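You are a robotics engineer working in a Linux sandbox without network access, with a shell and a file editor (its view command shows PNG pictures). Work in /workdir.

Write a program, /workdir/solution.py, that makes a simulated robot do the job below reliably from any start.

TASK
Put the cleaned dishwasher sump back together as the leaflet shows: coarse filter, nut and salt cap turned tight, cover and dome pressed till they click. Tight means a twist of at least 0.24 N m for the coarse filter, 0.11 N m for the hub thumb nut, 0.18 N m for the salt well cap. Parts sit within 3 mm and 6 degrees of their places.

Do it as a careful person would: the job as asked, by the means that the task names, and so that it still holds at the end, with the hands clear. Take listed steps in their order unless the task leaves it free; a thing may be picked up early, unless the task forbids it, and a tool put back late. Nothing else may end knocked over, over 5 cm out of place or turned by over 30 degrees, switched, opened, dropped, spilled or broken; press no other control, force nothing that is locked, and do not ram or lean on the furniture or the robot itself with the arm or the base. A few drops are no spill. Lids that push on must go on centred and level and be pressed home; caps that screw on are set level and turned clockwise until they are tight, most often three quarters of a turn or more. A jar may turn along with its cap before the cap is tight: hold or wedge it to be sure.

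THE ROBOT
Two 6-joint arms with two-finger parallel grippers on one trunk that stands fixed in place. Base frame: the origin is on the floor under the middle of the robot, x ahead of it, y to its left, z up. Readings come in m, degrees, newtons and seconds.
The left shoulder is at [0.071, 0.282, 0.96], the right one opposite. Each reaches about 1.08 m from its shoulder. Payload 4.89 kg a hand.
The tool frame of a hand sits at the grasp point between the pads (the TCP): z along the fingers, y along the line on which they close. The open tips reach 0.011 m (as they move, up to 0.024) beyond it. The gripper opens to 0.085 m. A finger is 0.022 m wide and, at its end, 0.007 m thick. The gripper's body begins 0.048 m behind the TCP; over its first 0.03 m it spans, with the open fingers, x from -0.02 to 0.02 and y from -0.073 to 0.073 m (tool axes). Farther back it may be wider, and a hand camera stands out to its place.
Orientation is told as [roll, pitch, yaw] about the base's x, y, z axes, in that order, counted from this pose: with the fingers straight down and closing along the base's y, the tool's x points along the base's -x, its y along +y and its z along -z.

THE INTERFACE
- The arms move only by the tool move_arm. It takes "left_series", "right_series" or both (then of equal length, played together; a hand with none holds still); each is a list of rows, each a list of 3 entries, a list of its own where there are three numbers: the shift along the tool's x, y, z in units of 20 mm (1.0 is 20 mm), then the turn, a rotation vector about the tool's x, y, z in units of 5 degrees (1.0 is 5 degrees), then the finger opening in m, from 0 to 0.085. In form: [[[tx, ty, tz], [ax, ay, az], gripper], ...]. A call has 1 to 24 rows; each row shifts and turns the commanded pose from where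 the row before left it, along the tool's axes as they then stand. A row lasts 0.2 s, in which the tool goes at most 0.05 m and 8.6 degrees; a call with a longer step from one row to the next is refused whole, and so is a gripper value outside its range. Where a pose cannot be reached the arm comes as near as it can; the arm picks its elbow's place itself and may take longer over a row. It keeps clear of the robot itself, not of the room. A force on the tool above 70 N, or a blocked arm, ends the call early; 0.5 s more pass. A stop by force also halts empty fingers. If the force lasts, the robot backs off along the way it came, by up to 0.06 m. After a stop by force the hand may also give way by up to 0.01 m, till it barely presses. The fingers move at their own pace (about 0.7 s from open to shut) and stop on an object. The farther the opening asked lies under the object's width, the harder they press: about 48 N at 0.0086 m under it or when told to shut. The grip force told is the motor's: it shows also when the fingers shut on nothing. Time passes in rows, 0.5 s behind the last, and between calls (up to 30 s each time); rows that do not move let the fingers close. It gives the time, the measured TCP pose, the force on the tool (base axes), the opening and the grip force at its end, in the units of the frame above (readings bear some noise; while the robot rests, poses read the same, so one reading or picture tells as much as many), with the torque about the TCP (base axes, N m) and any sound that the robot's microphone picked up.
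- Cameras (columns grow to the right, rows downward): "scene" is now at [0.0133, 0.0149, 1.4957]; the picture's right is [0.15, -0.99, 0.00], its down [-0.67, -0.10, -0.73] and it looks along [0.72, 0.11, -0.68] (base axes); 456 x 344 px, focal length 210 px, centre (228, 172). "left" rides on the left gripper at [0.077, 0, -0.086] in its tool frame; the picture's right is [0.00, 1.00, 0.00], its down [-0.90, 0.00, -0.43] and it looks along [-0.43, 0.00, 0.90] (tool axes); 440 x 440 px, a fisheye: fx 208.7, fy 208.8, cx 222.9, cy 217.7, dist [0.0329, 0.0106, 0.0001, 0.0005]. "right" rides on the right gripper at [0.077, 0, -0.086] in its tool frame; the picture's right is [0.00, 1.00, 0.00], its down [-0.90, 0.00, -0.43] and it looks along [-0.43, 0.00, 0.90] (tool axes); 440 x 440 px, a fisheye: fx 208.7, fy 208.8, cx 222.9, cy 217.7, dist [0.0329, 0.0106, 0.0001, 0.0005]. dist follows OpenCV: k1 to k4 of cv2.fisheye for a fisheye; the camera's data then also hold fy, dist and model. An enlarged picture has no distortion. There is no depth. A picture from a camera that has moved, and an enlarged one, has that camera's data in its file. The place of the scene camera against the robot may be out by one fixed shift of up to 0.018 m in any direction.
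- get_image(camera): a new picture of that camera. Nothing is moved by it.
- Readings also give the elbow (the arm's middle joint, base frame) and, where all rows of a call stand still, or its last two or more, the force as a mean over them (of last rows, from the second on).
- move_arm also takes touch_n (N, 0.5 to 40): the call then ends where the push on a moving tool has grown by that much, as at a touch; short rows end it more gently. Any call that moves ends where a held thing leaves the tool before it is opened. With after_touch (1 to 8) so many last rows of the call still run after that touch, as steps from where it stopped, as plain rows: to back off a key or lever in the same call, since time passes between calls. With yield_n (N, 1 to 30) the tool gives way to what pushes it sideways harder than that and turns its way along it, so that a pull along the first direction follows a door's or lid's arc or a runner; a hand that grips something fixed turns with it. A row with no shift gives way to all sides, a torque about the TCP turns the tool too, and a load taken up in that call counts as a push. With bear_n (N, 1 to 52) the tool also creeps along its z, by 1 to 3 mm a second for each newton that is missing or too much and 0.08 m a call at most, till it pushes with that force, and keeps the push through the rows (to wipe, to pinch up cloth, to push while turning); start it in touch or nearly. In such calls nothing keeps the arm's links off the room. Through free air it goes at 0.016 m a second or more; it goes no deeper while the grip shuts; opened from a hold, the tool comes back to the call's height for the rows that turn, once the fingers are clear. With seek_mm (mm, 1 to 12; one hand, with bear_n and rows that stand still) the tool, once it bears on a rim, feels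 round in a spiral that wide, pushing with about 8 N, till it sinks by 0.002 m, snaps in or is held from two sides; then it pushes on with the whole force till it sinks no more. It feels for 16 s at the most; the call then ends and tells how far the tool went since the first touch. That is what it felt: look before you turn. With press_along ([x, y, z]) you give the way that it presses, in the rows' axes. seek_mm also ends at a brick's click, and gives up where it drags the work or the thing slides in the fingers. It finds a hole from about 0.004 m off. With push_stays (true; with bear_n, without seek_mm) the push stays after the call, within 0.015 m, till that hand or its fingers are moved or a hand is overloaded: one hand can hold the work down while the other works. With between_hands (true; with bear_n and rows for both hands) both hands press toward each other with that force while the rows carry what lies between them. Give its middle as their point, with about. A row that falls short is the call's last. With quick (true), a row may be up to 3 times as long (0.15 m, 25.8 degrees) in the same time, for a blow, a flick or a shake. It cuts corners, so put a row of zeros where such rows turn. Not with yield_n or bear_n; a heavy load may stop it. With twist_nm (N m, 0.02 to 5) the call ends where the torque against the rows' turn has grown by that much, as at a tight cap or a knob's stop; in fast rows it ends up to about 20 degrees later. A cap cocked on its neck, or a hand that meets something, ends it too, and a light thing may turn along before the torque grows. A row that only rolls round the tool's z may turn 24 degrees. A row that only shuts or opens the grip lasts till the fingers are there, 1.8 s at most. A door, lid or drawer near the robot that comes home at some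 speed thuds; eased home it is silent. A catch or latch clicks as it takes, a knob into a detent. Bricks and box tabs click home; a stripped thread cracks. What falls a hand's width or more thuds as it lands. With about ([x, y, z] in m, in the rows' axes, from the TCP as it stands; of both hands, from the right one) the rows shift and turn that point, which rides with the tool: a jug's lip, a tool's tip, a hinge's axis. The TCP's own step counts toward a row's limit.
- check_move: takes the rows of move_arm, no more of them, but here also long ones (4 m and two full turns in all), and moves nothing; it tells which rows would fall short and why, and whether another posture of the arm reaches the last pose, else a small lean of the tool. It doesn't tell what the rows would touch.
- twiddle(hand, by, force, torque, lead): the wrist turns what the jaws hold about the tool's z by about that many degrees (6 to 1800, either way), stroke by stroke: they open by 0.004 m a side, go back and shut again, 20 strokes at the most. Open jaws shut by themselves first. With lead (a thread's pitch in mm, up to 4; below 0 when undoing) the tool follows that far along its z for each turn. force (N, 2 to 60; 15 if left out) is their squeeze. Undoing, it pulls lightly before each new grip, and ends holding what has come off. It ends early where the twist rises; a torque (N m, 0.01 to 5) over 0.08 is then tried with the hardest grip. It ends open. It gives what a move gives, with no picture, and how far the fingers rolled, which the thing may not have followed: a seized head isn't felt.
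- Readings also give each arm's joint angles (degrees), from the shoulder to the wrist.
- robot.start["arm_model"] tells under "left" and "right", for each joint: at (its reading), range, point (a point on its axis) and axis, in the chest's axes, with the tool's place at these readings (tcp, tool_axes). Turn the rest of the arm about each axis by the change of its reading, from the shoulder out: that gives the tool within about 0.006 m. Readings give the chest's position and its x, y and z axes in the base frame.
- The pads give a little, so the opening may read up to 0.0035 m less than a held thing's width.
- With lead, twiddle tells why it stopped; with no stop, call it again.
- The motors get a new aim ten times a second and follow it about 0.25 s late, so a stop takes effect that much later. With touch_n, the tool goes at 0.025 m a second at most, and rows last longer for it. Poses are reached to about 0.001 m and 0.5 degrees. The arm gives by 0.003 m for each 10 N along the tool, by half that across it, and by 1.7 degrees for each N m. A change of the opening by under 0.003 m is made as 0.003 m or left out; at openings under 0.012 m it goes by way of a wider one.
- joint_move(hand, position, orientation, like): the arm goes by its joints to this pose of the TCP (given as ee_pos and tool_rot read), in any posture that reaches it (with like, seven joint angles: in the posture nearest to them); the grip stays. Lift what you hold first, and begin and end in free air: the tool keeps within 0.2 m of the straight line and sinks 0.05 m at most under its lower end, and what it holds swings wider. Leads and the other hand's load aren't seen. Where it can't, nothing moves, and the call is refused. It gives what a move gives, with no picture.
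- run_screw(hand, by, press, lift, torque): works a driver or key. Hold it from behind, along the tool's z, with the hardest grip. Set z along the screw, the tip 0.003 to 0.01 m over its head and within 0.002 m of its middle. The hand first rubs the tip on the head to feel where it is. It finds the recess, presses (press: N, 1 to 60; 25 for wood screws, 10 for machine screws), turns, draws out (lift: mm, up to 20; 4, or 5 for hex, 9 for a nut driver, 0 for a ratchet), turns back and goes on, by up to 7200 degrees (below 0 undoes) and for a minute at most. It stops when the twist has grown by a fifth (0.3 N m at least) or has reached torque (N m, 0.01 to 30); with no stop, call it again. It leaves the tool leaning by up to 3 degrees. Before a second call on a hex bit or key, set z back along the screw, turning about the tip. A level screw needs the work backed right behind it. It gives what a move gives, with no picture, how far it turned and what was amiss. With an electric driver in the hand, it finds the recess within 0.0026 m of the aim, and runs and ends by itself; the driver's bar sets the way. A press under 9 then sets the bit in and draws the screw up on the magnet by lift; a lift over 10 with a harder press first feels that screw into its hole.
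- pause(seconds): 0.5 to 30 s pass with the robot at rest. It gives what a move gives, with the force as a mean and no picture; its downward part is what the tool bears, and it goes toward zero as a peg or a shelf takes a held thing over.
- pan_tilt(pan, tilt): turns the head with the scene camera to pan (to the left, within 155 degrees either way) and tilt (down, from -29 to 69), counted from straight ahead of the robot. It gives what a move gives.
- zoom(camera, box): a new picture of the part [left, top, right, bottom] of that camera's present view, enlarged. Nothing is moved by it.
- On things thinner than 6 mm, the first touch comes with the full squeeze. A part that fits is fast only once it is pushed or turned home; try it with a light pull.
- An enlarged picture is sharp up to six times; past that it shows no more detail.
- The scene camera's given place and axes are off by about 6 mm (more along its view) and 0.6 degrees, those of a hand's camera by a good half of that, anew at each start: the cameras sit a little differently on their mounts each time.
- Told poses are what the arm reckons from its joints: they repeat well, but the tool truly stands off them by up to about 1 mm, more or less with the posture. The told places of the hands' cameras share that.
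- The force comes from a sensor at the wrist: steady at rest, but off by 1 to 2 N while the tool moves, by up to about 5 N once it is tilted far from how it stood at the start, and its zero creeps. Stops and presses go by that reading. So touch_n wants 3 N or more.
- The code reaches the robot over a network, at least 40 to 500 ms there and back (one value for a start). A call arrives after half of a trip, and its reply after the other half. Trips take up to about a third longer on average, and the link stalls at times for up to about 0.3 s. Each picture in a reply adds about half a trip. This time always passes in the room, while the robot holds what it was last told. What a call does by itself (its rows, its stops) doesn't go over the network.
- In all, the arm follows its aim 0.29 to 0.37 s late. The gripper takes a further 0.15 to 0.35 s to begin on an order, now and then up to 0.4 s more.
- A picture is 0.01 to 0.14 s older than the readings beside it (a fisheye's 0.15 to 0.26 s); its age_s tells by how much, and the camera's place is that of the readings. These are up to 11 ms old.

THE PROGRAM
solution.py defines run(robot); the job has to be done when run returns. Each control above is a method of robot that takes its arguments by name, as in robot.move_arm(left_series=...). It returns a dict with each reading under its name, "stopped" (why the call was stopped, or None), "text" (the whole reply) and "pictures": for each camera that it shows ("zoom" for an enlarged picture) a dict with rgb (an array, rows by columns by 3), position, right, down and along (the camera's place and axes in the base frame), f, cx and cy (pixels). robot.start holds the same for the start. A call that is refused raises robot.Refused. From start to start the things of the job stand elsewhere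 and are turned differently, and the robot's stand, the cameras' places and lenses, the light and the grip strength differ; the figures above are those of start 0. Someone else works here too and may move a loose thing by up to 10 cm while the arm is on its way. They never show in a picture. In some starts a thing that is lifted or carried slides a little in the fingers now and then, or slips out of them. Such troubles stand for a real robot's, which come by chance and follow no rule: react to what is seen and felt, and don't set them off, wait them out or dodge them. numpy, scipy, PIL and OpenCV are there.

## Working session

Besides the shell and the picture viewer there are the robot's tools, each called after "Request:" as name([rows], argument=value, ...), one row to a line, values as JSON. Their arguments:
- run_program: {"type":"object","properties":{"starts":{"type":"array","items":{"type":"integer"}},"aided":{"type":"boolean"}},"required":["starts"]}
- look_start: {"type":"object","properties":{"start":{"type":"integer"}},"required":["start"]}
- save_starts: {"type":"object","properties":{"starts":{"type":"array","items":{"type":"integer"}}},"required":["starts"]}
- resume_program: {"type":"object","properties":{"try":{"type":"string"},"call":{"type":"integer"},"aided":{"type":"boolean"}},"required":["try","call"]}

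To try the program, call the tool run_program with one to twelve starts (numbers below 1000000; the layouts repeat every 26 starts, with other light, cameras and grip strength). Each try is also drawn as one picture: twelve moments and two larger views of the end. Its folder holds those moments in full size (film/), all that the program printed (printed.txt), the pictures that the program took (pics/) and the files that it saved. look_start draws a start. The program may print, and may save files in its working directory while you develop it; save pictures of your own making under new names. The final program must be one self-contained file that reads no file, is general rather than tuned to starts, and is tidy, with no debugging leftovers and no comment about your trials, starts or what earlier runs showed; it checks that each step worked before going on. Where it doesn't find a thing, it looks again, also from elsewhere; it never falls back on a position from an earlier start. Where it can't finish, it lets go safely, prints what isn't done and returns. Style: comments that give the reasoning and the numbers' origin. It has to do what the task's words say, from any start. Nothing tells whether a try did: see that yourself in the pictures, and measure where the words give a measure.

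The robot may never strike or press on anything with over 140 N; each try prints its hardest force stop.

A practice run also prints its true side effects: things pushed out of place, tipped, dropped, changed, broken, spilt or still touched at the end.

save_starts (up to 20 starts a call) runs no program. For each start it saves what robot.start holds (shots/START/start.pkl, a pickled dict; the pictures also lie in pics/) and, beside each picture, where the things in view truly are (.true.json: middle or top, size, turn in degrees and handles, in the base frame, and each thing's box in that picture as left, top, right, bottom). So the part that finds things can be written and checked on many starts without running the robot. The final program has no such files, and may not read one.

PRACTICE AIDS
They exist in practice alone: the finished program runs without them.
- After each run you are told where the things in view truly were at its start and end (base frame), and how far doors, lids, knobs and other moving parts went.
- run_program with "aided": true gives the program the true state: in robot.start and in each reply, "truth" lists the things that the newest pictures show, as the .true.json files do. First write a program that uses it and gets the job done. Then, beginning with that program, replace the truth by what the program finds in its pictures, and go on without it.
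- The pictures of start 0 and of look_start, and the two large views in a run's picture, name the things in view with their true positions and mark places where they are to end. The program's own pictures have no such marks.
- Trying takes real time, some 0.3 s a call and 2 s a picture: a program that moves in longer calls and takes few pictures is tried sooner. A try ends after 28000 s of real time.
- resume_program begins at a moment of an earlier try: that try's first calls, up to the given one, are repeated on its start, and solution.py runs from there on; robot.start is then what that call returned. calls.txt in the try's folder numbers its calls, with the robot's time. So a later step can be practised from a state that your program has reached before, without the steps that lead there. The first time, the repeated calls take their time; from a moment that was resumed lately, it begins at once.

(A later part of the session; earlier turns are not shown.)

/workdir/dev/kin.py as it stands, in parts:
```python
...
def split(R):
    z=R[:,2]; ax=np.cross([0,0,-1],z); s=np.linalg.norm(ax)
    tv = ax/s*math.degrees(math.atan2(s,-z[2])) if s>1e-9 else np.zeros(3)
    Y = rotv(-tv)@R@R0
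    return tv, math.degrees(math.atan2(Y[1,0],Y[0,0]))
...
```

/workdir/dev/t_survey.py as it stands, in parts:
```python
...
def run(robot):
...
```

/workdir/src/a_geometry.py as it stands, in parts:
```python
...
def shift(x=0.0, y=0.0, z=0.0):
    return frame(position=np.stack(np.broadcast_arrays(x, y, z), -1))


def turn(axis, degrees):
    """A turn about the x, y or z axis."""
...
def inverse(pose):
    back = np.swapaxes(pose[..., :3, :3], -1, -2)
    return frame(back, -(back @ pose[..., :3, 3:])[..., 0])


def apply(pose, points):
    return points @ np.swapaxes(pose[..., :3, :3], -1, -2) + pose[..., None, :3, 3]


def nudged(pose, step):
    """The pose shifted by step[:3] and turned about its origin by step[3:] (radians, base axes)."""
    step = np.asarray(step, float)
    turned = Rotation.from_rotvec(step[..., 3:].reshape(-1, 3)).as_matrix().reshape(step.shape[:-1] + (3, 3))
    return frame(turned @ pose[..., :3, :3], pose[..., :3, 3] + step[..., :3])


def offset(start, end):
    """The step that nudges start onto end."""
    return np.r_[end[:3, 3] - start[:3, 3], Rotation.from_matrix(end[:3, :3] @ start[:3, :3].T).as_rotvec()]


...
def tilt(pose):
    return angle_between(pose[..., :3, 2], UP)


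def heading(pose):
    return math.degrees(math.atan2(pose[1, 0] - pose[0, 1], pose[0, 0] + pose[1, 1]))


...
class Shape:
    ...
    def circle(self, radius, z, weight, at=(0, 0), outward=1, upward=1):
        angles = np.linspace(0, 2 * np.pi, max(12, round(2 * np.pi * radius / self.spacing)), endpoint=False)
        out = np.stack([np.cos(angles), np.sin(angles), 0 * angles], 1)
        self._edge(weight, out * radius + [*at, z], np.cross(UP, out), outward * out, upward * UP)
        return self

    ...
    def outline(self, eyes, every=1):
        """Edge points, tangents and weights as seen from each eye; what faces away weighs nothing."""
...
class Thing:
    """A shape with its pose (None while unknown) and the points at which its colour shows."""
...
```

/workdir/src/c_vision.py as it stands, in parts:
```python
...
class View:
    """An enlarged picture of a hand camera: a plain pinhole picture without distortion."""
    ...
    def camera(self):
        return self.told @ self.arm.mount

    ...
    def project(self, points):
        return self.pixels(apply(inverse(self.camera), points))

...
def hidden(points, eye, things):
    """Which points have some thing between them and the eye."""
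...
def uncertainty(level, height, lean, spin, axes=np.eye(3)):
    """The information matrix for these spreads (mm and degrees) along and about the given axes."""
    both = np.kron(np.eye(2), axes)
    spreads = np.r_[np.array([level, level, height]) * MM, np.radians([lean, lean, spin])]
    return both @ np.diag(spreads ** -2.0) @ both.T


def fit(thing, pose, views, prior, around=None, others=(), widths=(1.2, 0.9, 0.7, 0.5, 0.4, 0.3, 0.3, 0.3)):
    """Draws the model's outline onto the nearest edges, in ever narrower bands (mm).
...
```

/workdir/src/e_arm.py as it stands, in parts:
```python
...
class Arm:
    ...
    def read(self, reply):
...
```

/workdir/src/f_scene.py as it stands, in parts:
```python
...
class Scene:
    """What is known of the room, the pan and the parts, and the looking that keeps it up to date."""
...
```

```bash
cd /workdir; cat src/d_body.py src/e_arm.py
```

```text
# ------------------------------------------------------------ arms and hands
# Link lengths, offsets and joint ranges are those of robot.start["arm_model"];
# the gripper's outline was measured in pictures from the other hand.

FINGERS_DOWN = np.diag([-1.0, 1.0, -1.0, 1.0])
UPPER_ARM, FOREARM, WRIST_SIDE, WRIST_AHEAD, WRIST_TO_TCP = 0.425, 0.392, 0.134, 0.1, 0.242
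# The elbow keeps a bend of 10 degrees, and each joint a few degrees of its range in hand.
JOINT_LOW = np.array([-168, -94, 10, -63, -167, -171])
JOINT_HIGH = np.array([168, 110, 160, 270, 167, 171])


def tip_reach(gap):
    """How far the fingertips stand beyond the TCP: they swing on links 57.5 mm long."""
    return math.sqrt(0.0575 ** 2 - (gap / 2 - 0.0055) ** 2) - 0.033


def finger_boxes(gap):
    """Corners (tool frame) of boxes that cover the fingers with a little to spare."""
    inner, tip = gap / 2 / MM, tip_reach(gap) / MM
    boxes = [((-12, 12), (inner - 0.7, inner + 9), (tip - 39, tip + 1)),
             ((-10, 10), (inner + 7, inner + 15), (tip - 45, tip - 5)),
             ((-21, 21), (inner - 1, inner + 35), (tip - 60, tip - 37)),
             ((-21, 21), (0, 78), (-70, -44))]
    return [np.array(list(itertools.product(*box))) * [1, side, 1] * MM for box in boxes for side in (1, -1)]


def hand_spheres(gap, play=0.0):
    """Spheres (x, y, z, radius) that cover the hand while each finger opens by `play` more."""
    inner, tip = gap / 2 / MM, tip_reach(gap) / MM
    pad, back = inner + 7.5 + play / MM, inner + 14 + play / MM
    finger = [(x, y, tip, 0.7) for x in np.linspace(-11, 11, 7) for y in (inner + 0.7, (inner + pad) / 2, pad)]
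    finger += [(x, y, tip - up, 0.7) for x in (-11, 0, 11) for y in (inner + 0.7, pad) for up in (6, 13, 21, 30)]
    finger += [(x, back, tip - up, 0.7) for x in (-8, 0, 8) for up in (6, 14, 24, 34)]
    finger += [(x, y, z, 13) for x in (-8, 8) for y, z in ((inner + 13, tip - 48), (back + 10, tip - 52))]
    finger += [(0, (back + 70) / 2, -50, 15), (0, 60, -66, 16), (0, 58, -82, 18), (0, 24, -70, 26)]
    body = [(0, 0, -70, 26), (0, 0, -120, 44), (0, 0, -155, 44), (0, 0, -190, 44),
            (81, 0, -98, 24), (-43, 0, -94, 22), (-43, 0, -110, 22)]
    return np.r_[finger, np.array(finger) * [1, -1, 1, 1], body] * MM


class Linkage:
    """Forward and inverse kinematics of one arm; joints are six angles in degrees."""

    def __init__(self, side):
        self.sign = 1 if side == "left" else -1
        self.shoulder = np.array([0.06, 0.42 * self.sign, 0.96])

    def frames(self, joints):
        """Frames at the shoulder, the elbow, the forearm's end, the wrist and the TCP."""
        s, q = self.sign, np.moveaxis(joints, -1, 0)
        shoulder = shift(*self.shoulder) @ turn("z", -s * q[0]) @ turn("y", q[1])
        elbow = shoulder @ shift(z=UPPER_ARM) @ turn("y", q[2])
        end = elbow @ shift(z=FOREARM) @ turn("y", -q[3])
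        wrist = end @ shift(WRIST_AHEAD, -s * WRIST_SIDE) @ turn("x", s * (q[4] - 90))
        return shoulder, elbow, end, wrist, wrist @ turn("z", s * q[5]) @ FINGERS_DOWN @ shift(z=WRIST_TO_TCP)

    def tool(self, joints):
        return self.frames(joints)[-1]

    def posture(self, joints):
        """Whether the arm reaches back over its shoulder, and whether its wrist is flipped."""
        wrist = self.frames(joints)[3][:3, 3] - self.shoulder
        return bool(wrist @ turn("z", -self.sign * joints[0])[:3, 0] < 0), bool(joints[4] < 0)

    def solve(self, tools, posture):
        """Joint angles for the tool poses in that posture, and which of them are within range."""
        s, (backward, flipped) = self.sign, posture
        wrist = tools[..., :3, 3] - WRIST_TO_TCP * tools[..., :3, 2] - self.shoulder
        away = np.hypot(wrist[..., 0], wrist[..., 1])
        aside = s * np.degrees(np.arcsin(np.minimum(WRIST_SIDE / away, 1)))
        azimuth = np.degrees(np.arctan2(wrist[..., 1], wrist[..., 0])) + (180 - aside if backward else aside)
        m = turn("z", -azimuth) @ tools @ FINGERS_DOWN
        pitch = np.degrees(np.arctan2(m[..., 0, 2], m[..., 2, 2])) + 180 * flipped
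        swing = np.degrees(np.arcsin(np.clip(-m[..., 1, 2], -1, 1)))
        roll = np.degrees(np.arctan2(m[..., 1, 0], m[..., 1, 1])) + 180 * flipped
        ahead = np.sqrt(np.maximum(away ** 2 - WRIST_SIDE ** 2, 0)) * (-1 if backward else 1) \
            - WRIST_AHEAD * np.cos(np.radians(pitch))
        above = wrist[..., 2] + WRIST_AHEAD * np.sin(np.radians(pitch))
        bend = np.arccos(np.clip((ahead ** 2 + above ** 2 - UPPER_ARM ** 2 - FOREARM ** 2)
                                 / (2 * UPPER_ARM * FOREARM), -1, 1))
        lift = np.degrees(np.arctan2(ahead, above)
                          - np.arctan2(FOREARM * np.sin(bend), UPPER_ARM + FOREARM * np.cos(bend)))
        joints = np.stack([wrap(-s * azimuth), lift, np.degrees(bend), wrap(lift + np.degrees(bend) - pitch - 105) + 105,
                           wrap(90 + s * (180 - swing if flipped else swing)), wrap(s * roll)], -1)
        # Near a straight wrist, or with the wrist over the shoulder, small steps need wild joint motion.
        regular = (np.abs(swing) < 70) & (away > WRIST_SIDE + 0.04)
        return joints, regular & np.all((joints > JOINT_LOW) & (joints < JOINT_HIGH), -1)

    def spheres(self, joints):
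        """Centres and radii of spheres that cover the arm from its upper arm to its wrist."""
        shoulder, elbow, end, wrist, _ = self.frames(joints)
        inward = -self.sign
        links = [(shoulder, [(0, 0.138 * inward, z, 0.055) for z in (0.15, 0.25, 0.35)]),
                 (elbow, [(0, y * inward, 0, 0.06) for y in (0.007, 0.07, 0.138)]
                  + [(0, 0.007 * inward, z, r) for z, r in zip(np.arange(1, 8) * 0.05, (0.058, 0.048, *[0.045] * 5))]),
                 (end, [(0, y * inward, 0, 0.05) for y in (0.007, 0.07, 0.134)] + [(-0.03, 0.134 * inward, 0, 0.05)]),
                 (wrist, [(0, 0, 0.02, 0.05), (0, 0, -0.03, 0.05)])]
        centres = np.concatenate([apply(link, np.array(rows)[:, :3]) for link, rows in links], -2)
        return centres, np.array([row[3] for _, rows in links for row in rows])


ROW_SHIFT, ROW_TURN = 0.045, 8.0    # just under what one row may do
ROWS_PER_CALL = 24
TRAVEL_MARGIN = 10 * MM             # the arm lags and cuts corners by about this much at speed
EFFORT = np.array([2.0, 2.0, 1.2, 1.0, 1.0, 1.0])   # time that a degree of each joint costs


class Spheres:
    """An obstacle made of spheres: the other arm."""

    def __init__(self, centres, radii):
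        self.centres, self.radii = centres, radii

    def distance(self, points, reach):
        low, high = (self.centres - self.radii[:, None]).min(0), (self.centres + self.radii[:, None]).max(0)
        near = np.max(np.maximum(low - points, points - high), -1) < reach
        result = np.full(near.shape, np.inf)
        result[near] = (np.linalg.norm(points[near][:, None] - self.centres, axis=2) - self.radii).min(1)
        return result


def pose_steps(start, end, step, degrees=ROW_TURN):
    """Poses along the straight way to end, no farther apart than step and degrees."""
    way = offset(start, end)
    count = max(1, math.ceil(max(np.linalg.norm(way[:3]) / step, np.degrees(np.linalg.norm(way[3:])) / degrees)))
    return list(nudged(start, np.outer(np.arange(1, count + 1) / count, way)))


def joint_steps(start, end, step):
    count = max(1, math.ceil(np.max(np.abs(end - start) * EFFORT) / step))
    return start + np.outer(np.arange(1, count + 1) / count, end - start)


def find_path(start, goal, is_free, rounds=400):
    """Joint waypoints from start to goal: straight, else in an arch, else by two random trees."""
    def open_way(a, b):
        return is_free(joint_steps(a, b, 2.0)).all()

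    if open_way(start, goal):
        return [goal]
    for up in (2, 4, 7, 11, 16):
        # Shoulder and wrist turning alike lift the tool without tilting it.
        lift = np.array([0, up, 0, up, 0, 0]) * -np.sign(start[1] + start[2] / 2)
        for way in ([start, start + lift, goal + lift, goal], [start, (start + goal) / 2 + lift, goal]):
            if all(open_way(a, b) for a, b in zip(way, way[1:])):
                return way[1:]
    trees = [[(start, None)], [(goal, None)]]

    def grow(tree, toward):
        nearest = min(tree, key=lambda node: np.linalg.norm((node[0] - toward) * EFFORT))
        steps = joint_steps(nearest[0], toward, 2.0)
        free = int(np.cumprod(is_free(steps)).sum())
        if free:
            tree.append((steps[free - 1], nearest))
        return (tree[-1] if free else nearest), free == len(steps)

    for i in range(rounds):
        spread = RANDOM.choice([8, 20, 20 + 100 * i / rounds]) / EFFORT
        sample = start + RANDOM.random() * (goal - start) + RANDOM.normal(size=6) * spread
        node, _ = grow(trees[i % 2], np.clip(sample, JOINT_LOW + 1, JOINT_HIGH - 1))
        other, joined = grow(trees[1 - i % 2], node[0])
        if joined:
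            halves = [[], []]
            for half, link in zip(halves, (node, other)[::1 - 2 * (i % 2)]):
                while link:
                    half.append(link[0])
                    link = link[1]
            way = halves[0][::-1] + halves[1]
            for _ in range(40):
                # Cut corners between random points of the way.
                a, b = sorted(RANDOM.integers(len(way) - 1, size=2))
                p, q = (way[k] + RANDOM.choice([0, RANDOM.random(), 1]) * (way[k + 1] - way[k]) for k in (a, b))
                if b > a and open_way(p, q):
                    way = way[:a + 1] + [p, q] + way[b + 1:]
            kept = [start]
            while len(way) > 1:
                way = way[next((k for k in range(len(way) - 1, 1, -1) if open_way(way[0], way[k])), 1):]
                kept.append(way[0])
            return kept[1:]
    return None


class Arm:
    """One arm with its hand and camera: readings, straight moves, and travel round obstacles."""

    def __init__(self, robot, side, scene):
        self.robot, self.side, self.scene = robot, side, scene
        self.linkage = Linkage(side)
        self.sounds = []
        self.read(robot.start)
        self.opening = min(self.gap, 0.085)
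        self.lens = robot.start["pictures"][side]
        self.camera_in_tool = inverse(self.pose) @ frame(
            np.stack([self.lens[k] for k in ("right", "down", "along")], 1), self.lens["position"])
        self.mount = np.eye(4)      # how the camera truly sits against its told place
        self.cast = np.zeros(2)     # its colour cast
        self.calibrated = False
        self.parked = False
        self.held, self.in_hand = None, None    # the part in the fingers, and its pose in the tool frame

    def read(self, reply):
        def value(name):
            return np.array(reply[f"{self.side}_{name}"], float)

        turned = Rotation.from_euler("xyz", value("tool_rot"), degrees=True).as_matrix()
        self.pose = frame(turned, value("ee_pos")) @ FINGERS_DOWN
        self.joints = np.delete(value("joint angles"), 2)   # the third of the seven is a dummy
        self.posture = self.linkage.posture(self.joints)
        self.force, self.torque = value("contact_force"), value("ft_torque")
        self.gap, self.squeeze = float(value("finger_gap")), float(value("finger_force"))
        self.sounds += [line for line in reply["text"].splitlines() if line.startswith("heard")]

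    # ---- moving

    def follow(self, poses, rest=0, **options):
        """Goes through the poses, a row each. Returns why it was stopped, or None."""
        poses = list(poses) + [None] * rest
        self.parked = False
        for first in range(0, len(poses), ROWS_PER_CALL):
            rows, last = [], self.pose
            for pose in poses[first:first + ROWS_PER_CALL]:
                step = np.zeros(6) if pose is None else offset(np.eye(4), inverse(last) @ pose)
                parts = math.ceil(max(np.linalg.norm(step[:3]) / 0.049, np.degrees(np.linalg.norm(step[3:])) / 8.5, 1))
                step, last = step / parts, last if pose is None else pose
                rows.append([(step[:3] / 0.02).tolist(), (np.degrees(step[3:]) / 5).tolist(), self.opening])
            reply = self.robot.move_arm(**{f"{self.side}_series": rows}, **options)
            self.read(reply)
            if reply["stopped"]:
                return reply["stopped"]
        return None

    def rest(self, rows=2, **options):
        return self.follow([], rest=rows, **options)

    def set_opening(self, opening):
        """The fingers need up to 0.75 s to begin and 0.7 s for their whole way."""
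        self.opening = float(np.clip(opening, 0, 0.085))
        self.rest(5)

    def move(self, *targets, step=0.02):
        poses = []
        for target in targets:
            poses += pose_steps(poses[-1] if poses else self.pose, target, step, 5.0)
        return self.follow(poses, rest=1)

    def settle(self, target):
        """Takes out what is left after a move, which is up to a millimetre."""
        for _ in range(3):
            miss = offset(self.pose, target)
            if np.linalg.norm(miss[:3]) < 0.35 * MM and np.degrees(np.linalg.norm(miss[3:])) < 0.35:
                break
            self.move(target, step=0.008)

    def feel(self, target, newtons=5.0, step=0.005):
        """Goes straight toward the target till it touches something. Returns how far short it stayed."""
        start = self.pose
        self.follow(pose_steps(start, target, step), touch_n=newtons)
        return float((target[:3, 3] - self.pose[:3, 3]) @ unit(target[:3, 3] - start[:3, 3]))

    def pressing(self, newtons):
        """Options for move_arm that push straight down, however the tool leans."""
        return {"bear_n": newtons, "press_along": (-self.pose[2, :3]).tolist()}

    def as_obstacle(self):
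        centres, radii = self.linkage.spheres(self.joints)
        hand = apply(self.pose, np.array([[0, 0, -0.02], [0.02, 0, -0.09], [0, 0, -0.17]]))
        return Spheres(np.r_[centres, hand], np.r_[radii, 0.08, 0.09, 0.05] + 0.03)

    def clearance(self, joints, hand, things, reach=0.01):
        """The least gap between the things and the hand's spheres or the arm's links, for each set of joints."""
        result = np.full(len(joints), reach)
        bodies = [(apply(self.linkage.tool(joints), hand[:, :3]), hand[:, 3], things),
                  (*self.linkage.spheres(joints), self.scene.in_way_of_links(self))]
        for centres, radii, obstacles in bodies:
            low, high = centres.min((0, 1)), centres.max((0, 1))
            for thing in obstacles:
                if isinstance(thing, Thing):
                    away = np.maximum(np.maximum(low - thing.centre(), thing.centre() - high), 0)
                    if np.linalg.norm(away) > thing.shape.radius + radii.max() + reach:
                        continue
                result = np.minimum(result, (thing.distance(centres, radii + reach) - radii).min(1))
        return result

    def travel_room(self, joints):
        """Clearance beyond the margin that travel at speed needs, with whatever the hand holds."""
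        hand = hand_spheres(min(self.gap, self.opening), abs(self.gap - self.opening) / 2)
        hand = hand[(hand[:, 3] > MM) | (np.arange(len(hand)) % 3 == 0)]
        if self.held:
            points = apply(self.in_hand, self.held.shape.edges[::4, 0])
            hand = np.r_[hand, np.c_[points, np.zeros(len(points))]]
        return self.clearance(joints, hand + [0, 0, 0, TRAVEL_MARGIN], self.scene.in_way_of_travel(self))

    def plan(self, goal, rounds=400):
        start = self.joints
        # An end that is already tight may be left, or reached, through room that is no tighter.
        ends = [(q, min(0.0, room - MM)) for q, room in zip((start, goal), self.travel_room(np.array([start, goal])))]

        def is_free(joints):
            allowed = np.min([room * ramp(np.abs((joints - q) * EFFORT)[:, :5].max(1), 12, 0) for q, room in ends], 0)
            # The tool must not swing up, and no row may ask for a straight wrist.
            steady = (self.linkage.tool(joints)[:, 2, 2] < -0.2) & (np.abs(np.abs(joints[:, 4]) - 90) < 70)
            return steady & (self.travel_room(joints) >= allowed)

        return find_path(start, goal, is_free, rounds)

    def travel(self, target):
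        """Goes to a pose in free air along a planned way."""
        self.scene.make_way_for(self)
        goal, reachable = self.linkage.solve(target, self.posture)
        way = self.plan(goal) if reachable else None
        if way is None:
            raise Trouble(f"no free way for the {self.side} arm")
        poses = [self.pose]
        for a, b in zip([self.joints] + way, way):
            fine = self.linkage.tool(joint_steps(a, b, 0.4))
            for pose, ahead in zip(fine, fine[1:]):
                turned = np.degrees(np.arccos(np.clip((np.sum(poses[-1][:3, :3] * ahead[:3, :3]) - 1) / 2, -1, 1)))
                if np.linalg.norm(ahead[:3, 3] - poses[-1][:3, 3]) > ROW_SHIFT or turned > ROW_TURN:
                    poses.append(pose)
            poses += [fine[-1]] * 2     # a still row keeps the corner from being cut
        stopped = self.follow(poses[1:])
        miss = offset(self.pose, target)
        if stopped or np.linalg.norm(miss[:3]) > 8 * MM or np.degrees(np.linalg.norm(miss[3:])) > 4:
            raise Trouble(f"the {self.side} arm did not get through ({stopped or 'fell short'})")

    # ---- looking

    def zoom(self, point, half):
        """An enlarged picture that reaches `half` metres to each side of the point."""
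        lens = self.lens
        local = apply(inverse(self.pose @ self.camera_in_tool @ self.mount), point[None])[0]
        angle = math.atan2(math.hypot(local[0], local[1]), local[2])
        bent = angle * (1 + sum(k * angle ** (2 * i + 2) for i, k in enumerate(lens["dist"])))
        centre = np.array([lens["cx"], lens["cy"]]) + lens["f"] * bent * unit(local[:2])
        size = np.array(lens["rgb"].shape[1::-1])
        # Enlarging more than six times shows no more detail.
        reach = np.clip(lens["f"] * math.atan2(half, np.linalg.norm(local)), size.min() / 12, 0.36 * size.min())
        centre = np.clip(centre, reach, size - reach)
        box = [int(round(v)) for v in (*(centre - reach), *(centre + reach))]
        return View(self.robot.zoom(camera=self.side, box=box)["pictures"]["zoom"], self)

    def stations(self, point, half, distance, slant, unlike=(), ignore=()):
        """Tool poses from which the camera has a free view of the point, the handiest first, with their costs.

        They favour that distance and slant from straight above, and differ from the views in `unlike`.
        """
        azimuth, lean, factor, roll = (a.ravel() for a in np.meshgrid(
            np.arange(0, 360, 30) + RANDOM.uniform(0, 30), (4, 14, 24, 34, 44, 54), (1, 1.2, 1.5, 1.9),
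            np.arange(0, 360, 20) + RANDOM.uniform(0, 20)))
        # The fingertips show from 6 degrees under the picture's middle, so the point is kept above it.
        above = np.clip(np.degrees(np.arctan2(half, distance * factor)) - 3, 4, 24)
        cameras = shift(*point) @ turn("z", azimuth) @ turn("y", lean) @ shift(z=distance * factor) \
            @ FINGERS_DOWN @ turn("z", roll) @ turn("x", -above)
        tools = cameras @ inverse(self.camera_in_tool)
        joints, ok = self.linkage.solve(tools, self.posture)
        cost = np.max(np.abs(joints - self.joints) * EFFORT, 1) / 90 + ((lean - slant) / 15) ** 2 + 2 * (factor - 1)
        for view in unlike:
            apart = angle_between(cameras[:, :3, 3] - point, view.camera[:3, 3] - point)
            cost += 5 * np.exp(-(apart / 28) ** 2)
            if not self.calibrated:
                # Only different rolls tell a shifted camera from a shifted pan.
                cost += 4 * np.exp(-(angle_between(cameras[:, :3, 0], view.camera[:3, 0]) / 45) ** 2)
        order = np.flatnonzero(ok & (tools[:, 2, 2] < -0.55))
        order = order[np.argsort(cost[order])]
        probes = point + np.r_[[[0, 0, 0]], ring_of_points(min(0.4 * half / MM, 25), 0, 4)]
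        blockers = [thing for thing in self.scene.solid_things() if thing not in ignore]
        for batch in np.array_split(order, len(order) // 40 + 1):
            for i in batch[self.travel_room(joints[batch]) >= 0] if len(batch) else ():
                eye = cameras[i, :3, 3]
                ray = point + np.outer(np.linspace(0, 1, 8), eye - point)
                if not hidden(probes, eye, blockers).any() \
                        and self.scene.other(self).as_obstacle().distance(ray, 0.05).min() > 0:
                    yield tools[i], cost[i]

    def look(self, point, half, distance, slant, unlike=(), ignore=()):
        self.scene.make_way_for(self)
        for tool, _ in itertools.islice(self.stations(point, half, distance, slant, unlike, ignore), 3):
            try:
                self.travel(tool)
            except Trouble:
                continue
            return self.zoom(point, half)
        raise Trouble(f"the {self.side} camera gets no free view")
```

```bash
cd /workdir; cat src/f_scene.py dev/t_survey.py tools/t1.py tools/v.py tools/truth.py; ls runs
```

```text
# --------------------------------------------------------------------- scene

FOUND = 0.5     # fit quality from which a thing counts as seen; wrong matches stay well under it
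LOOSE = uncertainty(4, 4, 12, 12)
LEVEL = uncertainty(4, 0.3, 0.2, 8)


class Scene:
    """What is known of the room, the pan and the parts, and the looking that keeps it up to date."""

    def __init__(self, robot):
        self.board, self.pan, self.parts = make_board(), make_pan(), make_parts()
        self.room = []
        self.arms = [Arm(robot, side, self) for side in ("right", "left")]
        # Travel stays over the tallest loose part (70 mm), wherever one may have been put meanwhile.
        self.clutter = Thing("clutter", Shape().box(-1000, 1000, -2000, 2000, -20, 72), shift(1.5, 0, BOARD_TOP))
        self.trunk = Thing("trunk", Shape().box(-300, 200, -520, 520, 0, 1060).box(-300, 150, -160, 160, 0, 1650),
                           np.eye(4))

    def other(self, arm):
        return self.arms[arm is self.arms[0]]

    def solid_things(self, without=None):
        return [thing for thing in (self.pan, *self.parts) if thing.pose is not None and thing is not without]

    def in_way_of_links(self, arm):
        return self.room + [self.other(arm).as_obstacle()] * self.other(arm).parked

    def in_way_of_hand(self, without=None):
        return self.room + [self.trunk] + [self.board] * (self.board.pose is not None) + self.solid_things(without)

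    def in_way_of_travel(self, arm):
        return self.in_way_of_hand(arm.held) + [self.clutter, self.other(arm).as_obstacle()]

    def make_way_for(self, arm):
        if self.other(arm).calibrated:
            self.park(self.other(arm))

    def park(self, arm):
        """Takes an arm out to its own side, where it hides nothing and touches nothing."""
        if arm.parked:
            return
        sign = arm.linkage.sign
        spots = [shift(x, sign * y, z) @ turn("z", yaw) @ turn("y", lean) @ FINGERS_DOWN
                 for y in (0.62, 0.52, 0.42) for lean in (0, 25, -25) for z in (1.02, 1.1, 0.95)
                 for x in (0.6, 0.7, 0.8, 0.9, 0.5) for yaw in (0,)]
        joints, ok = arm.linkage.solve(np.array(spots), arm.posture)
        other, was_parked = self.other(arm), self.other(arm).parked
        other.parked = True     # it stays where it is meanwhile
        try:
            for i in np.flatnonzero(ok & (arm.travel_room(joints) > 5 * MM))[:3]:
                try:
                    arm.travel(spots[i])
                    break
                except Trouble:
                    continue
        finally:
            other.parked, arm.parked = was_parked, True

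    def support(self, points):
        """Height of whatever lies under the points: table, board, or the pan and what sits in it."""
        own = apply(inverse(self.board.pose), points)
        on_board = np.all((own[:, :2] > self.board.shape.low[:2]) & (own[:, :2] < self.board.shape.high[:2]), 1)
        top = self.board.pose[2, 3]
        height = np.where(on_board, top, top + self.board.shape.low[2])
        levels = top + np.arange(1, 135, 2) * MM
        near = np.flatnonzero(np.linalg.norm(points[:, :2] - self.pan.pose[:2, 3], axis=1) < 0.19)
        column = np.stack(np.broadcast_arrays(points[near, :1], points[near, 1:2], levels), -1)
        for thing in [self.pan] + [part for part in self.parts if part.seated]:
            inside = thing.distance(column, 0.0) < 0
            height[near] = np.maximum(height[near], (inside * (levels + MM)).max(1, initial=0))
        return height

    def resting(self, part, spots, attitudes):
        """The part in each attitude, with its middle over each spot and its lowest edge on the support."""
        centred = attitudes @ shift(*-part.shape.middle)
        outline = np.r_[part.shape.edges[:, 0], [[0, 0, 0]]]
        centred = raised(centred, -apply(centred, outline)[..., 2].min(1))
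        return combine(shift(spots[:, 0], spots[:, 1], self.support(spots)), centred)

    def attitudes(self, part, step, odd=False):
        """The ways a part may lie, in turns that move its ends by about step. Odd ones are rarer."""
        yaws = turn("z", np.linspace(0, 360, max(8, round(5 * part.shape.radius / step)), endpoint=False))
        if not part.round:
            flat = yaws[:len(yaws) // len(part.spins) + 1]
            return combine(flat, turn("y", np.array([-6, 6]))) if odd else flat
        tall = part.shape.high[2] > 50 * MM
        ways = [np.eye(4)[None]] * (not odd) + [combine(yaws, turn("y", part.lying))] * (tall != odd)
        if odd:
            ways += [combine(yaws[::2], turn("y", 27))] + [turn("y", np.array([180]))] * (not part.reversible)
        return np.concatenate(ways)

    # ---- board, pan and cameras

    def set_board(self, pose):
        self.board.pose = pose
        self.room = make_room(pose)
        self.clutter.pose = pose @ shift(0.7)

    def set_pan(self, pose):
        for part in self.parts:
            if part.seated:
                part.pose = pose @ inverse(self.pan.pose) @ part.pose
        self.pan.pose = pose

    def find_board_and_pan(self):
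        """From high up with the right hand, whose elbow has nothing in its way."""
        arm, views = self.arms[0], []
        for x, y, z, yaw in ((0.64, -0.1, 1.14, 0), (0.7, -0.22, 1.1, 25), (0.55, -0.15, 1.2, -20)):
            arm.travel(shift(x, y, z) @ turn("z", yaw) @ FINGERS_DOWN)
            views = [arm.zoom(np.array([0.82, side, TABLE_TOP]), 0.36) for side in (-0.2, 0.22)]
            around = shift(0.85, 0.03, BOARD_TOP)
            boards = search(self.board, combine(around, grid(0.15, 0.3, 0.015), turn("z", np.arange(-20, 21, 2.5))),
                            views, 0.015, lean=0.1, lift=0.3)
            board = best_fit(self.board, boards, views, uncertainty(20, 5, 0.5, 3))
            pan = self.search_pan(around, views, 0.2, 0.35)
            if board.quality > 0.3 and pan.quality > 0.3:
                self.set_board(shift(*board.pose[:2, 3], BOARD_TOP) @ turn("z", heading(board.pose)))
                self.pan.pose = shift(*pan.pose[:2, 3], BOARD_TOP) @ turn("z", heading(pan.pose))
                return views
        raise Trouble("board and pan are not to be seen")

    def search_pan(self, around, views, half_x, half_y):
        poses = combine(shift(*around[:3, 3]), grid(half_x, half_y, 0.016), turn("z", np.arange(0, 360, 6)))
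        # The pan's outline is nearly the same when turned half round, so both ways are tried in detail.
        found = search(self.pan, poses, views, 0.014, keep=3, lean=0.2, lift=0.4)
        found += search(self.pan, combine(found[0], turn("z", 180), grid(0.01, 0.01, 0.005)), views, 0.008,
                        keep=1, lean=0.2, lift=0.4) if found else []
        return best_fit(self.pan, found, views, uncertainty(10, 6, 1, 3), [p for p in self.parts if p.seated])

    def calibrate(self, arm, count):
        """Finds how the camera sits on its hand, from pictures of the pan taken at different rolls and slants.

        The told place is off by up to a centimetre in the picture; the parts have 1 to 2 mm of play.
        """
        views, sightings = [], []
        for i in range(2 * count):
            distance, slant = ((0.3, 15), (0.24, 35), (0.36, 35))[i % 3]
            point = apply(self.pan.pose, np.array([[0, 0, 0.065]]))[0]
            views.append(arm.look(point, 0.17, distance, slant, unlike=views, ignore=[self.pan]))
            guesses = search(self.pan, combine(self.pan.pose, grid(0.02, 0.02, 0.004)), views[-1:], 0.006,
                             keep=1, lean=0.4)
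            seen = best_fit(self.pan, guesses, views[-1:], uncertainty(5, 5, 1, 1))
            if seen.quality > FOUND:
                seen = fit(self.pan, seen.pose, views[-1:], uncertainty(10, 10, 2, 2), widths=(0.6, 0.5, 0.4, 0.4))
                sightings.append((views[-1], inverse(views[-1].camera) @ seen.pose, seen.information))
                self.adjust(arm, sightings)
            if len(sightings) == count:
                break
        if len(sightings) < 2:
            raise Trouble(f"the {arm.side} camera does not make out the pan")
        chroma = []
        for view, _, _ in sightings:
            row, column, ok = view.lookup(view.project(apply(self.pan.pose, self.pan.core)))
            chroma += list((view.image[row, column][:, [0, 2]] - view.image[row, column][:, 1:2])[ok])
        # The pan's deck is a slightly blue grey.
        arm.cast, arm.calibrated = np.median(chroma, 0) - [-0.01, 0.02], True

    def adjust(self, arm, sightings):
        """Least squares for the pan's pose and the camera's mount, from the pan as each picture showed it."""
        trusted = self.other(arm).calibrated
        start = self.pan.pose
        for _ in range(3):
            # The mount is off by some 4 mm and 0.4 degrees; the pan stands level.
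            normal, pull = np.zeros((12, 12)), np.zeros(12)
            normal[:6, :6] = uncertainty(0.5, 0.5, 0.03, 0.1) if trusted else uncertainty(30, 5, 0.03, 10)
            normal[6:, 6:] = uncertainty(5, 5, 0.5, 0.5)
            pull[:6] = normal[:6, :6] @ offset(self.pan.pose, start)
            pull[6:] = normal[6:, 6:] @ offset(arm.mount, np.eye(4))
            for view, relative, information in sightings:
                seen = view.camera @ relative
                slopes = np.c_[np.eye(6), -np.stack([offset(seen, view.told @ nudged(arm.mount, 1e-5 * axis) @ relative)
                                                     for axis in np.eye(6)], 1) / 1e-5]
                # The told tool poses are themselves off by some 0.3 mm, differently in each posture.
                weight = np.linalg.inv(np.linalg.inv(information + np.eye(6))
                                       + np.linalg.inv(uncertainty(0.3, 0.3, 0.05, 0.05)))
                normal += slopes.T @ weight @ slopes
                pull += slopes.T @ weight @ offset(self.pan.pose, seen)
            step = np.linalg.solve(normal, pull)
            self.pan.pose, arm.mount = nudged(self.pan.pose, step[:6]), nudged(arm.mount, step[6:])

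    def refresh_pan(self, view):
        """Takes the pan's place from this picture; says whether it still stands about where it stood."""
        others = self.solid_things(self.pan)
        seen = fit(self.pan, self.pan.pose, [view], uncertainty(2, 0.4, 0.05, 0.7), others=others)
        if seen.quality < FOUND:
            guesses = search(self.pan, combine(self.pan.pose, grid(0.008, 0.008, 0.004)), [view], 0.004, keep=1,
                             lean=0, lift=0)
            seen = best_fit(self.pan, guesses, [view], uncertainty(2, 0.4, 0.05, 0.7), others)
        if seen.quality >= FOUND:
            self.set_pan(seen.pose)
        return seen.quality >= FOUND

    def relocate_pan(self):
        views = []
        for _ in range(3):
            views.append(self.look(self.pan.centre(), 0.26, 0.4, 20, unlike=views, ignore=self.solid_things()))
            seen = self.search_pan(self.pan.pose, views[-1:], 0.13, 0.13)
            if seen.quality > FOUND:
                self.set_pan(shift(*seen.pose[:2, 3], self.pan.pose[2, 3]) @ turn("z", heading(seen.pose)))
                return
        raise Trouble("the pan is not to be seen")

    # ---- parts

    def look(self, point, half, distance, slant, unlike=(), ignore=(), arm=None):
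        """A view by the given arm, or by the one that is handier."""
        def cost(candidate):
            best = next(candidate.stations(point, half, distance, slant, unlike, ignore), (None, np.inf))[1]
            return best + 1.5 * candidate.parked + 3 * np.linalg.norm(point - candidate.linkage.shoulder)

        arms = [arm] if arm else sorted((a for a in self.arms if a.calibrated), key=cost)
        for candidate in arms:
            try:
                return candidate.look(point, half, distance, slant, unlike, ignore)
            except Trouble:
                if candidate is arms[-1]:
                    raise

    def survey(self, slant=8):
        """Six overlapping pictures that cover the board and a hand's width of the table round it."""
        tiles = [(-0.1, 0.29), (0.11, 0.29), (-0.13, 0), (0.13, 0), (0.11, -0.29), (-0.1, -0.29)]
        views = []
        for point in apply(self.board.pose, np.c_[tiles, np.full(6, 0.02)]):
            try:
                views.append(self.look(point, 0.17, 0.34, slant, ignore=self.solid_things()))
            except Trouble:
                continue
        return views

    def candidates(self, part, views, around, half_x, half_y, step, odd=False, on_pan=False):
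        """Fits of the part at the likeliest places in that rectangle, clear of what is known to be elsewhere."""
        spots = combine(around, grid(half_x, half_y, step))[:, :3, 3]
        others = self.solid_things(part)
        probes = np.c_[spots[:, :2], self.support(spots) + 4 * MM]
        if not on_pan:
            probes[:, 2] = self.board.pose[2, 3] + 4 * MM
        for thing in others:
            free = thing.distance(probes, 0.01) > (MM if thing is self.pan or thing.seated else 8 * MM)
            spots, probes = spots[free], probes[free]
        if len(spots) == 0:
            return []
        poses = self.resting(part, spots, self.attitudes(part, step, odd))
        return [self.settled(part, fit(part, pose, views, LOOSE, others=others), views)
                for pose in search(part, poses, views, step, keep=4)]

    def settled(self, part, free, views):
        """A part that seems to stand nearly level on the board or table does so exactly."""
        pose = free.pose
        if part.reversible and tilt(pose) > 90:
            pose = pose @ shift(z=part.shape.high[2]) @ turn("x", 180)
        floor = self.support(pose[None, :3, 3])[0]
        if tilt(pose) < (12 if part.round else 3) and abs(pose[2, 3] - floor) < 6 * MM:
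            level = shift(*part.centre(pose)[:2], floor) @ turn("z", heading(pose)) @ shift(*-part.shape.middle[:2])
            flat = fit(part, level, views, LEVEL, others=self.solid_things(part))
            if flat.quality > free.quality - 0.04:
                return flat
        return Fit(pose, free.quality, free.information)

    def find_parts(self):
        """First sight of all parts. The surest go first, so that look-alikes are left their own places."""
        views = self.survey()
        board = fit(self.board, shift(*self.board.pose[:2, 3], self.pan.pose[2, 3]) @ turn("z", heading(self.board.pose)),
                    views, uncertainty(10, 0.1, 0.01, 2), widths=(5, 4, 3, 2, 1.5, 1, 1), others=[self.pan])
        self.set_board(board.pose)
        for odd in (False, True):
            for part in sorted(self.parts, key=lambda p: (p.colour not in HUES, -p.shape.radius)):
                if part.pose is None:
                    found = self.candidates(part, views, self.board.pose, 0.23, 0.47, self.step_for(part), odd)
                    best = max(found, key=lambda f: f.quality, default=None)
                    if best and best.quality > FOUND:
                        part.pose = best.pose

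    @staticmethod
    def step_for(part):
        """A search grid of a fifth of the part's size loses none of them."""
        return float(np.clip(part.shape.radius / 5, 4 * MM, 9 * MM))

    def inspect(self, part):
        """Two close pictures from different sides. Says whether the part is where it was thought to be."""
        centre, views = part.centre(), []
        for _ in range(2):
            views.append(self.look(centre, part.shape.radius + 0.02, max(0.2, 2.4 * part.shape.radius), 24, unlike=views,
                                   ignore=[part, self.pan] if part.seated else [part],
                                   arm=views[0].arm if views else None))
        others = self.solid_things(part)
        guesses = search(part, combine(grid(0.006, 0.006, 0.003), part.pose), views, 4 * MM, keep=1)
        found = [self.settled(part, best_fit(part, guesses + [part.pose], views, LOOSE, others), views)]
        for odd in (False, True):
            if max(f.quality for f in found) < 0.75:
                found += self.candidates(part, views, shift(*centre), 0.02, 0.02, 4 * MM, odd, on_pan=True)
        best = max(found, key=lambda f: f.quality)
        if best.quality > FOUND:
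            part.pose = best.pose
        return best.quality > FOUND

    def locate(self, part):
        """Makes sure of a part's pose: where it was last seen, then round there, then everywhere."""
        last = None if part.pose is None else part.centre()
        if last is not None and self.inspect(part):
            return
        for attempt in range(0 if last is not None else 1, 4):
            part.pose = None
            if attempt == 0:
                views = []
                for _ in range(2):
                    views.append(self.look(last, 0.16, 0.32, 15, unlike=views, ignore=self.solid_things()))
                area = (shift(*last), 0.13, 0.13)
            else:
                views, area = self.survey(slant=(8, 25, 35)[attempt - 1]), (self.board.pose, 0.3, 0.55)
            self.drop_missing(views)
            for odd in (False, True):
                found = self.candidates(part, views, *area, self.step_for(part), odd, on_pan=True)
                for guess in sorted(found, key=lambda f: -f.quality)[:2]:
                    if guess.quality > 0.8 * FOUND:
                        part.pose = guess.pose
                        if self.inspect(part):
                            return
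                        part.pose = None
        raise Trouble(f"the {part.name} is not to be found")

    def drop_missing(self, views):
        """Forgets loose parts that the pictures ought to show and don't, so that their places are searched too."""
        for part in self.parts:
            if part.pose is not None and not part.seated:
                showing = [v for v in views if v.lookup(v.project(apply(part.pose, part.core)))[2].all()
                           and not hidden(part.centre()[None], v.camera[:3, 3], self.solid_things(part))[0]]
                if showing and fit(part, part.pose, showing, LOOSE, others=self.solid_things(part)).quality < 0.6 * FOUND:
                    part.pose = None


import pickle, time
np.set_printoptions(precision=2, suppress=True, linewidth=160)
VIEWS=[]
_init=View.__init__
def _vi(self,picture,arm):
    _init(self,picture,arm); VIEWS.append(dict(picture=picture,side=arm.side,pose=arm.pose,gap=arm.gap,mount=arm.mount,cast=arm.cast))
View.__init__=_vi
def run(robot):
    sc=Scene(robot); t0=time.process_time()
    try:
        sc.find_board_and_pan(); print('board',sc.board.pose[:3,3]*1e3,heading(sc.board.pose),'pan',sc.pan.pose[:3,3]*1e3,heading(sc.pan.pose),time.process_time()-t0)
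        for arm,n in zip(sc.arms,(6,5)):
            sc.calibrate(arm,n); print(arm.side,offset(np.eye(4),arm.mount)*1e3,arm.cast,'pan',sc.pan.pose[:3,3]*1e3,heading(sc.pan.pose),len(VIEWS),time.process_time()-t0)
        sc.find_parts(); print('board',sc.board.pose[:3,3]*1e3,heading(sc.board.pose),len(VIEWS),time.process_time()-t0)
        for p in sc.parts: print(p.name,None if p.pose is None else (p.centre()*1e3,round(float(tilt(p.pose)))))
    finally:
        pickle.dump(dict(views=VIEWS,pan=sc.pan.pose,board=sc.board.pose),open('log.pkl','wb'))
import pickle,sys,time
exec(''.join(open(f'/workdir/src/{n}.py').read() for n in('a_geometry','b_models','c_vision','d_body')))
np.set_printoptions(precision=3,suppress=True,linewidth=160)
for s in(0,2,6):
    S=pickle.load(open(f'/workdir/shots/{s}/start.pkl','rb'))
    for side in('left','right'):
        K=Linkage(side); q=np.delete(S[side+'_joint angles'],2); T=K.tool(q)
        print(s,side,T[:3,3]-S[side+'_ee_pos'],K.frames(q)[1][:3,3]-S[side+'_elbow'],K.posture(q),K.solve(T,K.posture(q))[0]-q, T[:3,0])
for side in('left','right'):
    K=Linkage(side); bad=0
    for i in range(500):
        q=RANDOM.uniform(JOINT_LOW,JOINT_HIGH); r,ok=K.solve(K.tool(q),K.posture(q)); bad+=np.abs(r-q).max()>1e-3
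    print(side,'bad',bad)
import pickle,cv2,numpy as np,sys
D=pickle.load(open(sys.argv[1],'rb')); idx=eval(sys.argv[2]); cols=int(sys.argv[3]); sc=float(sys.argv[4])
T=[]
for i in idx:
    im=D[i]['rgb'][:,:,::-1].astype(float); im=np.clip((im/np.percentile(im,99.5))**0.8*255,0,255).astype(np.uint8).copy()
    im=cv2.resize(im,None,fx=sc,fy=sc,interpolation=cv2.INTER_CUBIC); cv2.putText(im,f"{i} {D[i].get('tag','')}",(5,18),0,0.6,(0,255,255),2); T.append(im)
while len(T)%cols: T.append(T[0]*0)
cv2.imwrite('/workdir/view/a.png',np.vstack([np.hstack(T[i:i+cols]) for i in range(0,len(T),cols)]))
import json,glob,sys
def truth(s):
    d={}
    for c in ('scene','left','right'):
        for t in json.load(open(f'/workdir/shots/{s}/pics/000_{c}.true.json'))['things']:
            d[t['name']]=t
    return d
if __name__=='__main__':
    names=list(truth(0))
    for n in sorted(set(sum([list(truth(s)) for s in range(13)],[]))):
        print(n)
        for s in range(13):
            t=truth(s).get(n)
            if t: print('  ',s,t['centre'],t['size'],t['yaw'],t['tilt'],t['foot_top_z'], {k:v for k,v in t.items() if k not in('name','centre','size','yaw','tilt','foot_top_z','box')} or '')
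002_start1
003_start0
004_start3
005_start3
006_start3
007_start3
008_start2
008_start6
008_start9
009_start4
010_start4
011_start4
012_start4
013_start4
```

```bash
cd /workdir; sed -i 's/tall = part.shape.high\[2\] > 50 \* MM/tall = bool(part.shape.high[2] > 50 * MM)/' src/f_scene.py
cat > tools/lib.py <<'EOF'
import pickle,sys,time,glob,json
exec(''.join(open(f).read() for f in sorted(glob.glob('/workdir/src/[a-z]_*.py'))))
np.set_printoptions(precision=2,suppress=True,linewidth=170)
class FakeRobot:
    def __init__(s,start): s.start=pickle.load(open(f'/workdir/shots/{start%26}/start.pkl','rb'))
def load(run,start=None):
    start=int(run.split('start')[1]) if start is None else start
    L=pickle.load(open(f'/workdir/runs/{run}/log.pkl','rb'))
    sc=Scene(FakeRobot(start if start%26<13 else 0)); arms={a.side:a for a in sc.arms}
    V=[]
    for d in L['views']:
        a=arms[d['side']]; a.pose,a.gap=d['pose'],d['gap']; v=View(d['picture'],a); v.d=d; V.append(v)
    return L,sc,V
def draw(view,items,scale=1.0,tag=''):
    im=view.rgb[:,:,::-1].astype(float); im=np.clip((im/np.percentile(im,99.5))**0.8*255,0,255).astype(np.uint8).copy()
    im=cv2.resize(im,None,fx=scale,fy=scale,interpolation=cv2.INTER_CUBIC if scale>1 else cv2.INTER_AREA)
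    for thing,pose in items:
        if pose is None: continue
        eye=view.camera[:3,3]; p,t,w=thing.shape.outline(apply(inverse(pose),eye[None])); p=apply(pose,p[0]); ok=w[0]>0
        ok[ok]=~hidden(p[ok],eye,[Thing('',thing.shape,pose)])
        for u,v in (view.project(p[ok])+0.5)*scale-0.5:
            if abs(u)<5000 and abs(v)<5000: cv2.circle(im,(int(u*16),int(v*16)),10,(0,0,255),-1,cv2.LINE_AA,4)
    cv2.putText(im,str(tag),(5,18),0,0.55,(0,255,255),2)
    return im
def mont(T,cols,name='a'):
    h=max(t.shape[0] for t in T); w=max(t.shape[1] for t in T)
    T=[cv2.copyMakeBorder(t,0,h-t.shape[0],0,w-t.shape[1],0) for t in T]
    while len(T)%cols: T.append(T[0]*0)
    cv2.imwrite(f'/workdir/view/{name}.png',np.vstack([np.hstack(T[i:i+cols]) for i in range(0,len(T),cols)]))
def pp(p): return f"{p[:3,3]*1e3} yaw {heading(p):.2f} tilt {tilt(p):.2f}"
EOF
cat > tools/c1.py <<'EOF'
exec(open('/workdir/tools/lib.py').read())
L,sc,V=load('013_start4')
print(len(V),[v.arm.side for v in V], V[0].rgb.shape)
ref=shift(0.83545,0.12897,0.74837)@turn('z',-90)
sc.pan.pose=ref
mounts=dict(right=nudged(np.eye(4),np.array([-0.6,-0.4,-3.3,-1.6,5.7,1.2])*1e-3),left=nudged(np.eye(4),np.array([-4,2.8,-7.7,-6.7,0.2,2.9])*1e-3))
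T=[]
for i,v in enumerate(V[2:13]):
    v.arm.mount=mounts[v.arm.side]
    f=fit(sc.pan,ref,[v],uncertainty(10,10,2,2))
    print(i,v.arm.side,(v.camera[:3,3]-ref[:3,3])*1e3,v.camera[:3,0],round(f.quality,2),offset(ref,f.pose)*1e3,'|',offset(np.eye(4),v.d['mount'])*1e3)
    T.append(draw(v,[(sc.pan,f.pose)],0.6,i))
mont(T,4)
EOF
python tools/c1.py
```

```text
19 ['right', 'right', 'right', 'right', 'right', 'right', 'right', 'right', 'left', 'left', 'left', 'left', 'left', 'left', 'left', 'left', 'left', 'left', 'left'] (440, 440, 3)
0 right [-65.29 -40.08 361.08] [0.74 0.63 0.25] 0.73 [ -0.19  -0.94   1.76 -10.27   0.09  -2.88] | [0. 0. 0. 0. 0. 0.]
1 right [  42.24 -164.19  238.32] [ 0.61 -0.52 -0.6 ] 0.79 [-0.71 -0.13 -1.15  0.62  7.5  -1.61] | [ 0.66  1.51 -2.96 -1.29  7.55  3.44]
2 right [-235.78   81.02  323.76] [ 0.55 -0.5   0.67] 0.76 [ 0.42 -0.6   0.15  0.73  2.98  1.25] | [ 0.29 -1.82 -2.76 -2.44  8.8   0.32]
3 right [-140.14  -99.7   313.76] [-0.59  0.81 -0.02] 0.77 [ 0.3   0.24 -1.12  3.94 -4.73  1.43] | [-0.66  2.22 -6.68  1.52 -1.52 20.93]
4 right [-119.41 -159.2   206.77] [-0.77 -0.   -0.64] 0.74 [-0.59 -1.16  0.31 -4.16  1.52 -1.22] | [-0.9   1.67 -5.85  1.85 -0.43 15.63]
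5 right [  74.19 -192.56  365.91] [-0.18 -0.85 -0.49] 0.73 [-0.42  0.72 -1.72  4.2   3.07 -1.33] | [-0.59  1.29 -5.47  1.53 -0.16 13.  ]
6 left [-74.06  22.94 362.95] [0.96 0.2  0.21] 0.73 [-0.45 -0.02  0.35 -3.64 -1.86 -0.44] | [0. 0. 0. 0. 0. 0.]
7 left [ -19.9  -169.75  245.68] [ 0.23 -0.72 -0.66] 0.76 [-0.26  0.04 -0.13 -2.32 -3.48 -0.07] | [ -1.25   4.04  -5.83  -6.23 -11.62   9.85]
8 left [ 39.95 254.57 328.31] [ 0.53 -0.65  0.54] 0.74 [-0.45  0.17  1.19  2.45 -5.6   3.75] | [-2.33  2.89 -7.17 -6.2  -8.71 10.51]
9 left [ 70.77  30.81 362.97] [-0.79 -0.57  0.24] 0.75 [-0.21  0.66  0.58  4.29 -3.68 -0.4 ] | [ -3.03   1.6   -8.26 -10.61  -5.33   6.61]
10 left [-156.64  -75.17  244.21] [-0.46  0.89 -0.05] 0.76 [-0.48  0.72  0.58 -2.34 -2.03 -0.71] | [-3.75  3.25 -8.6  -5.92 -2.98  5.43]
```

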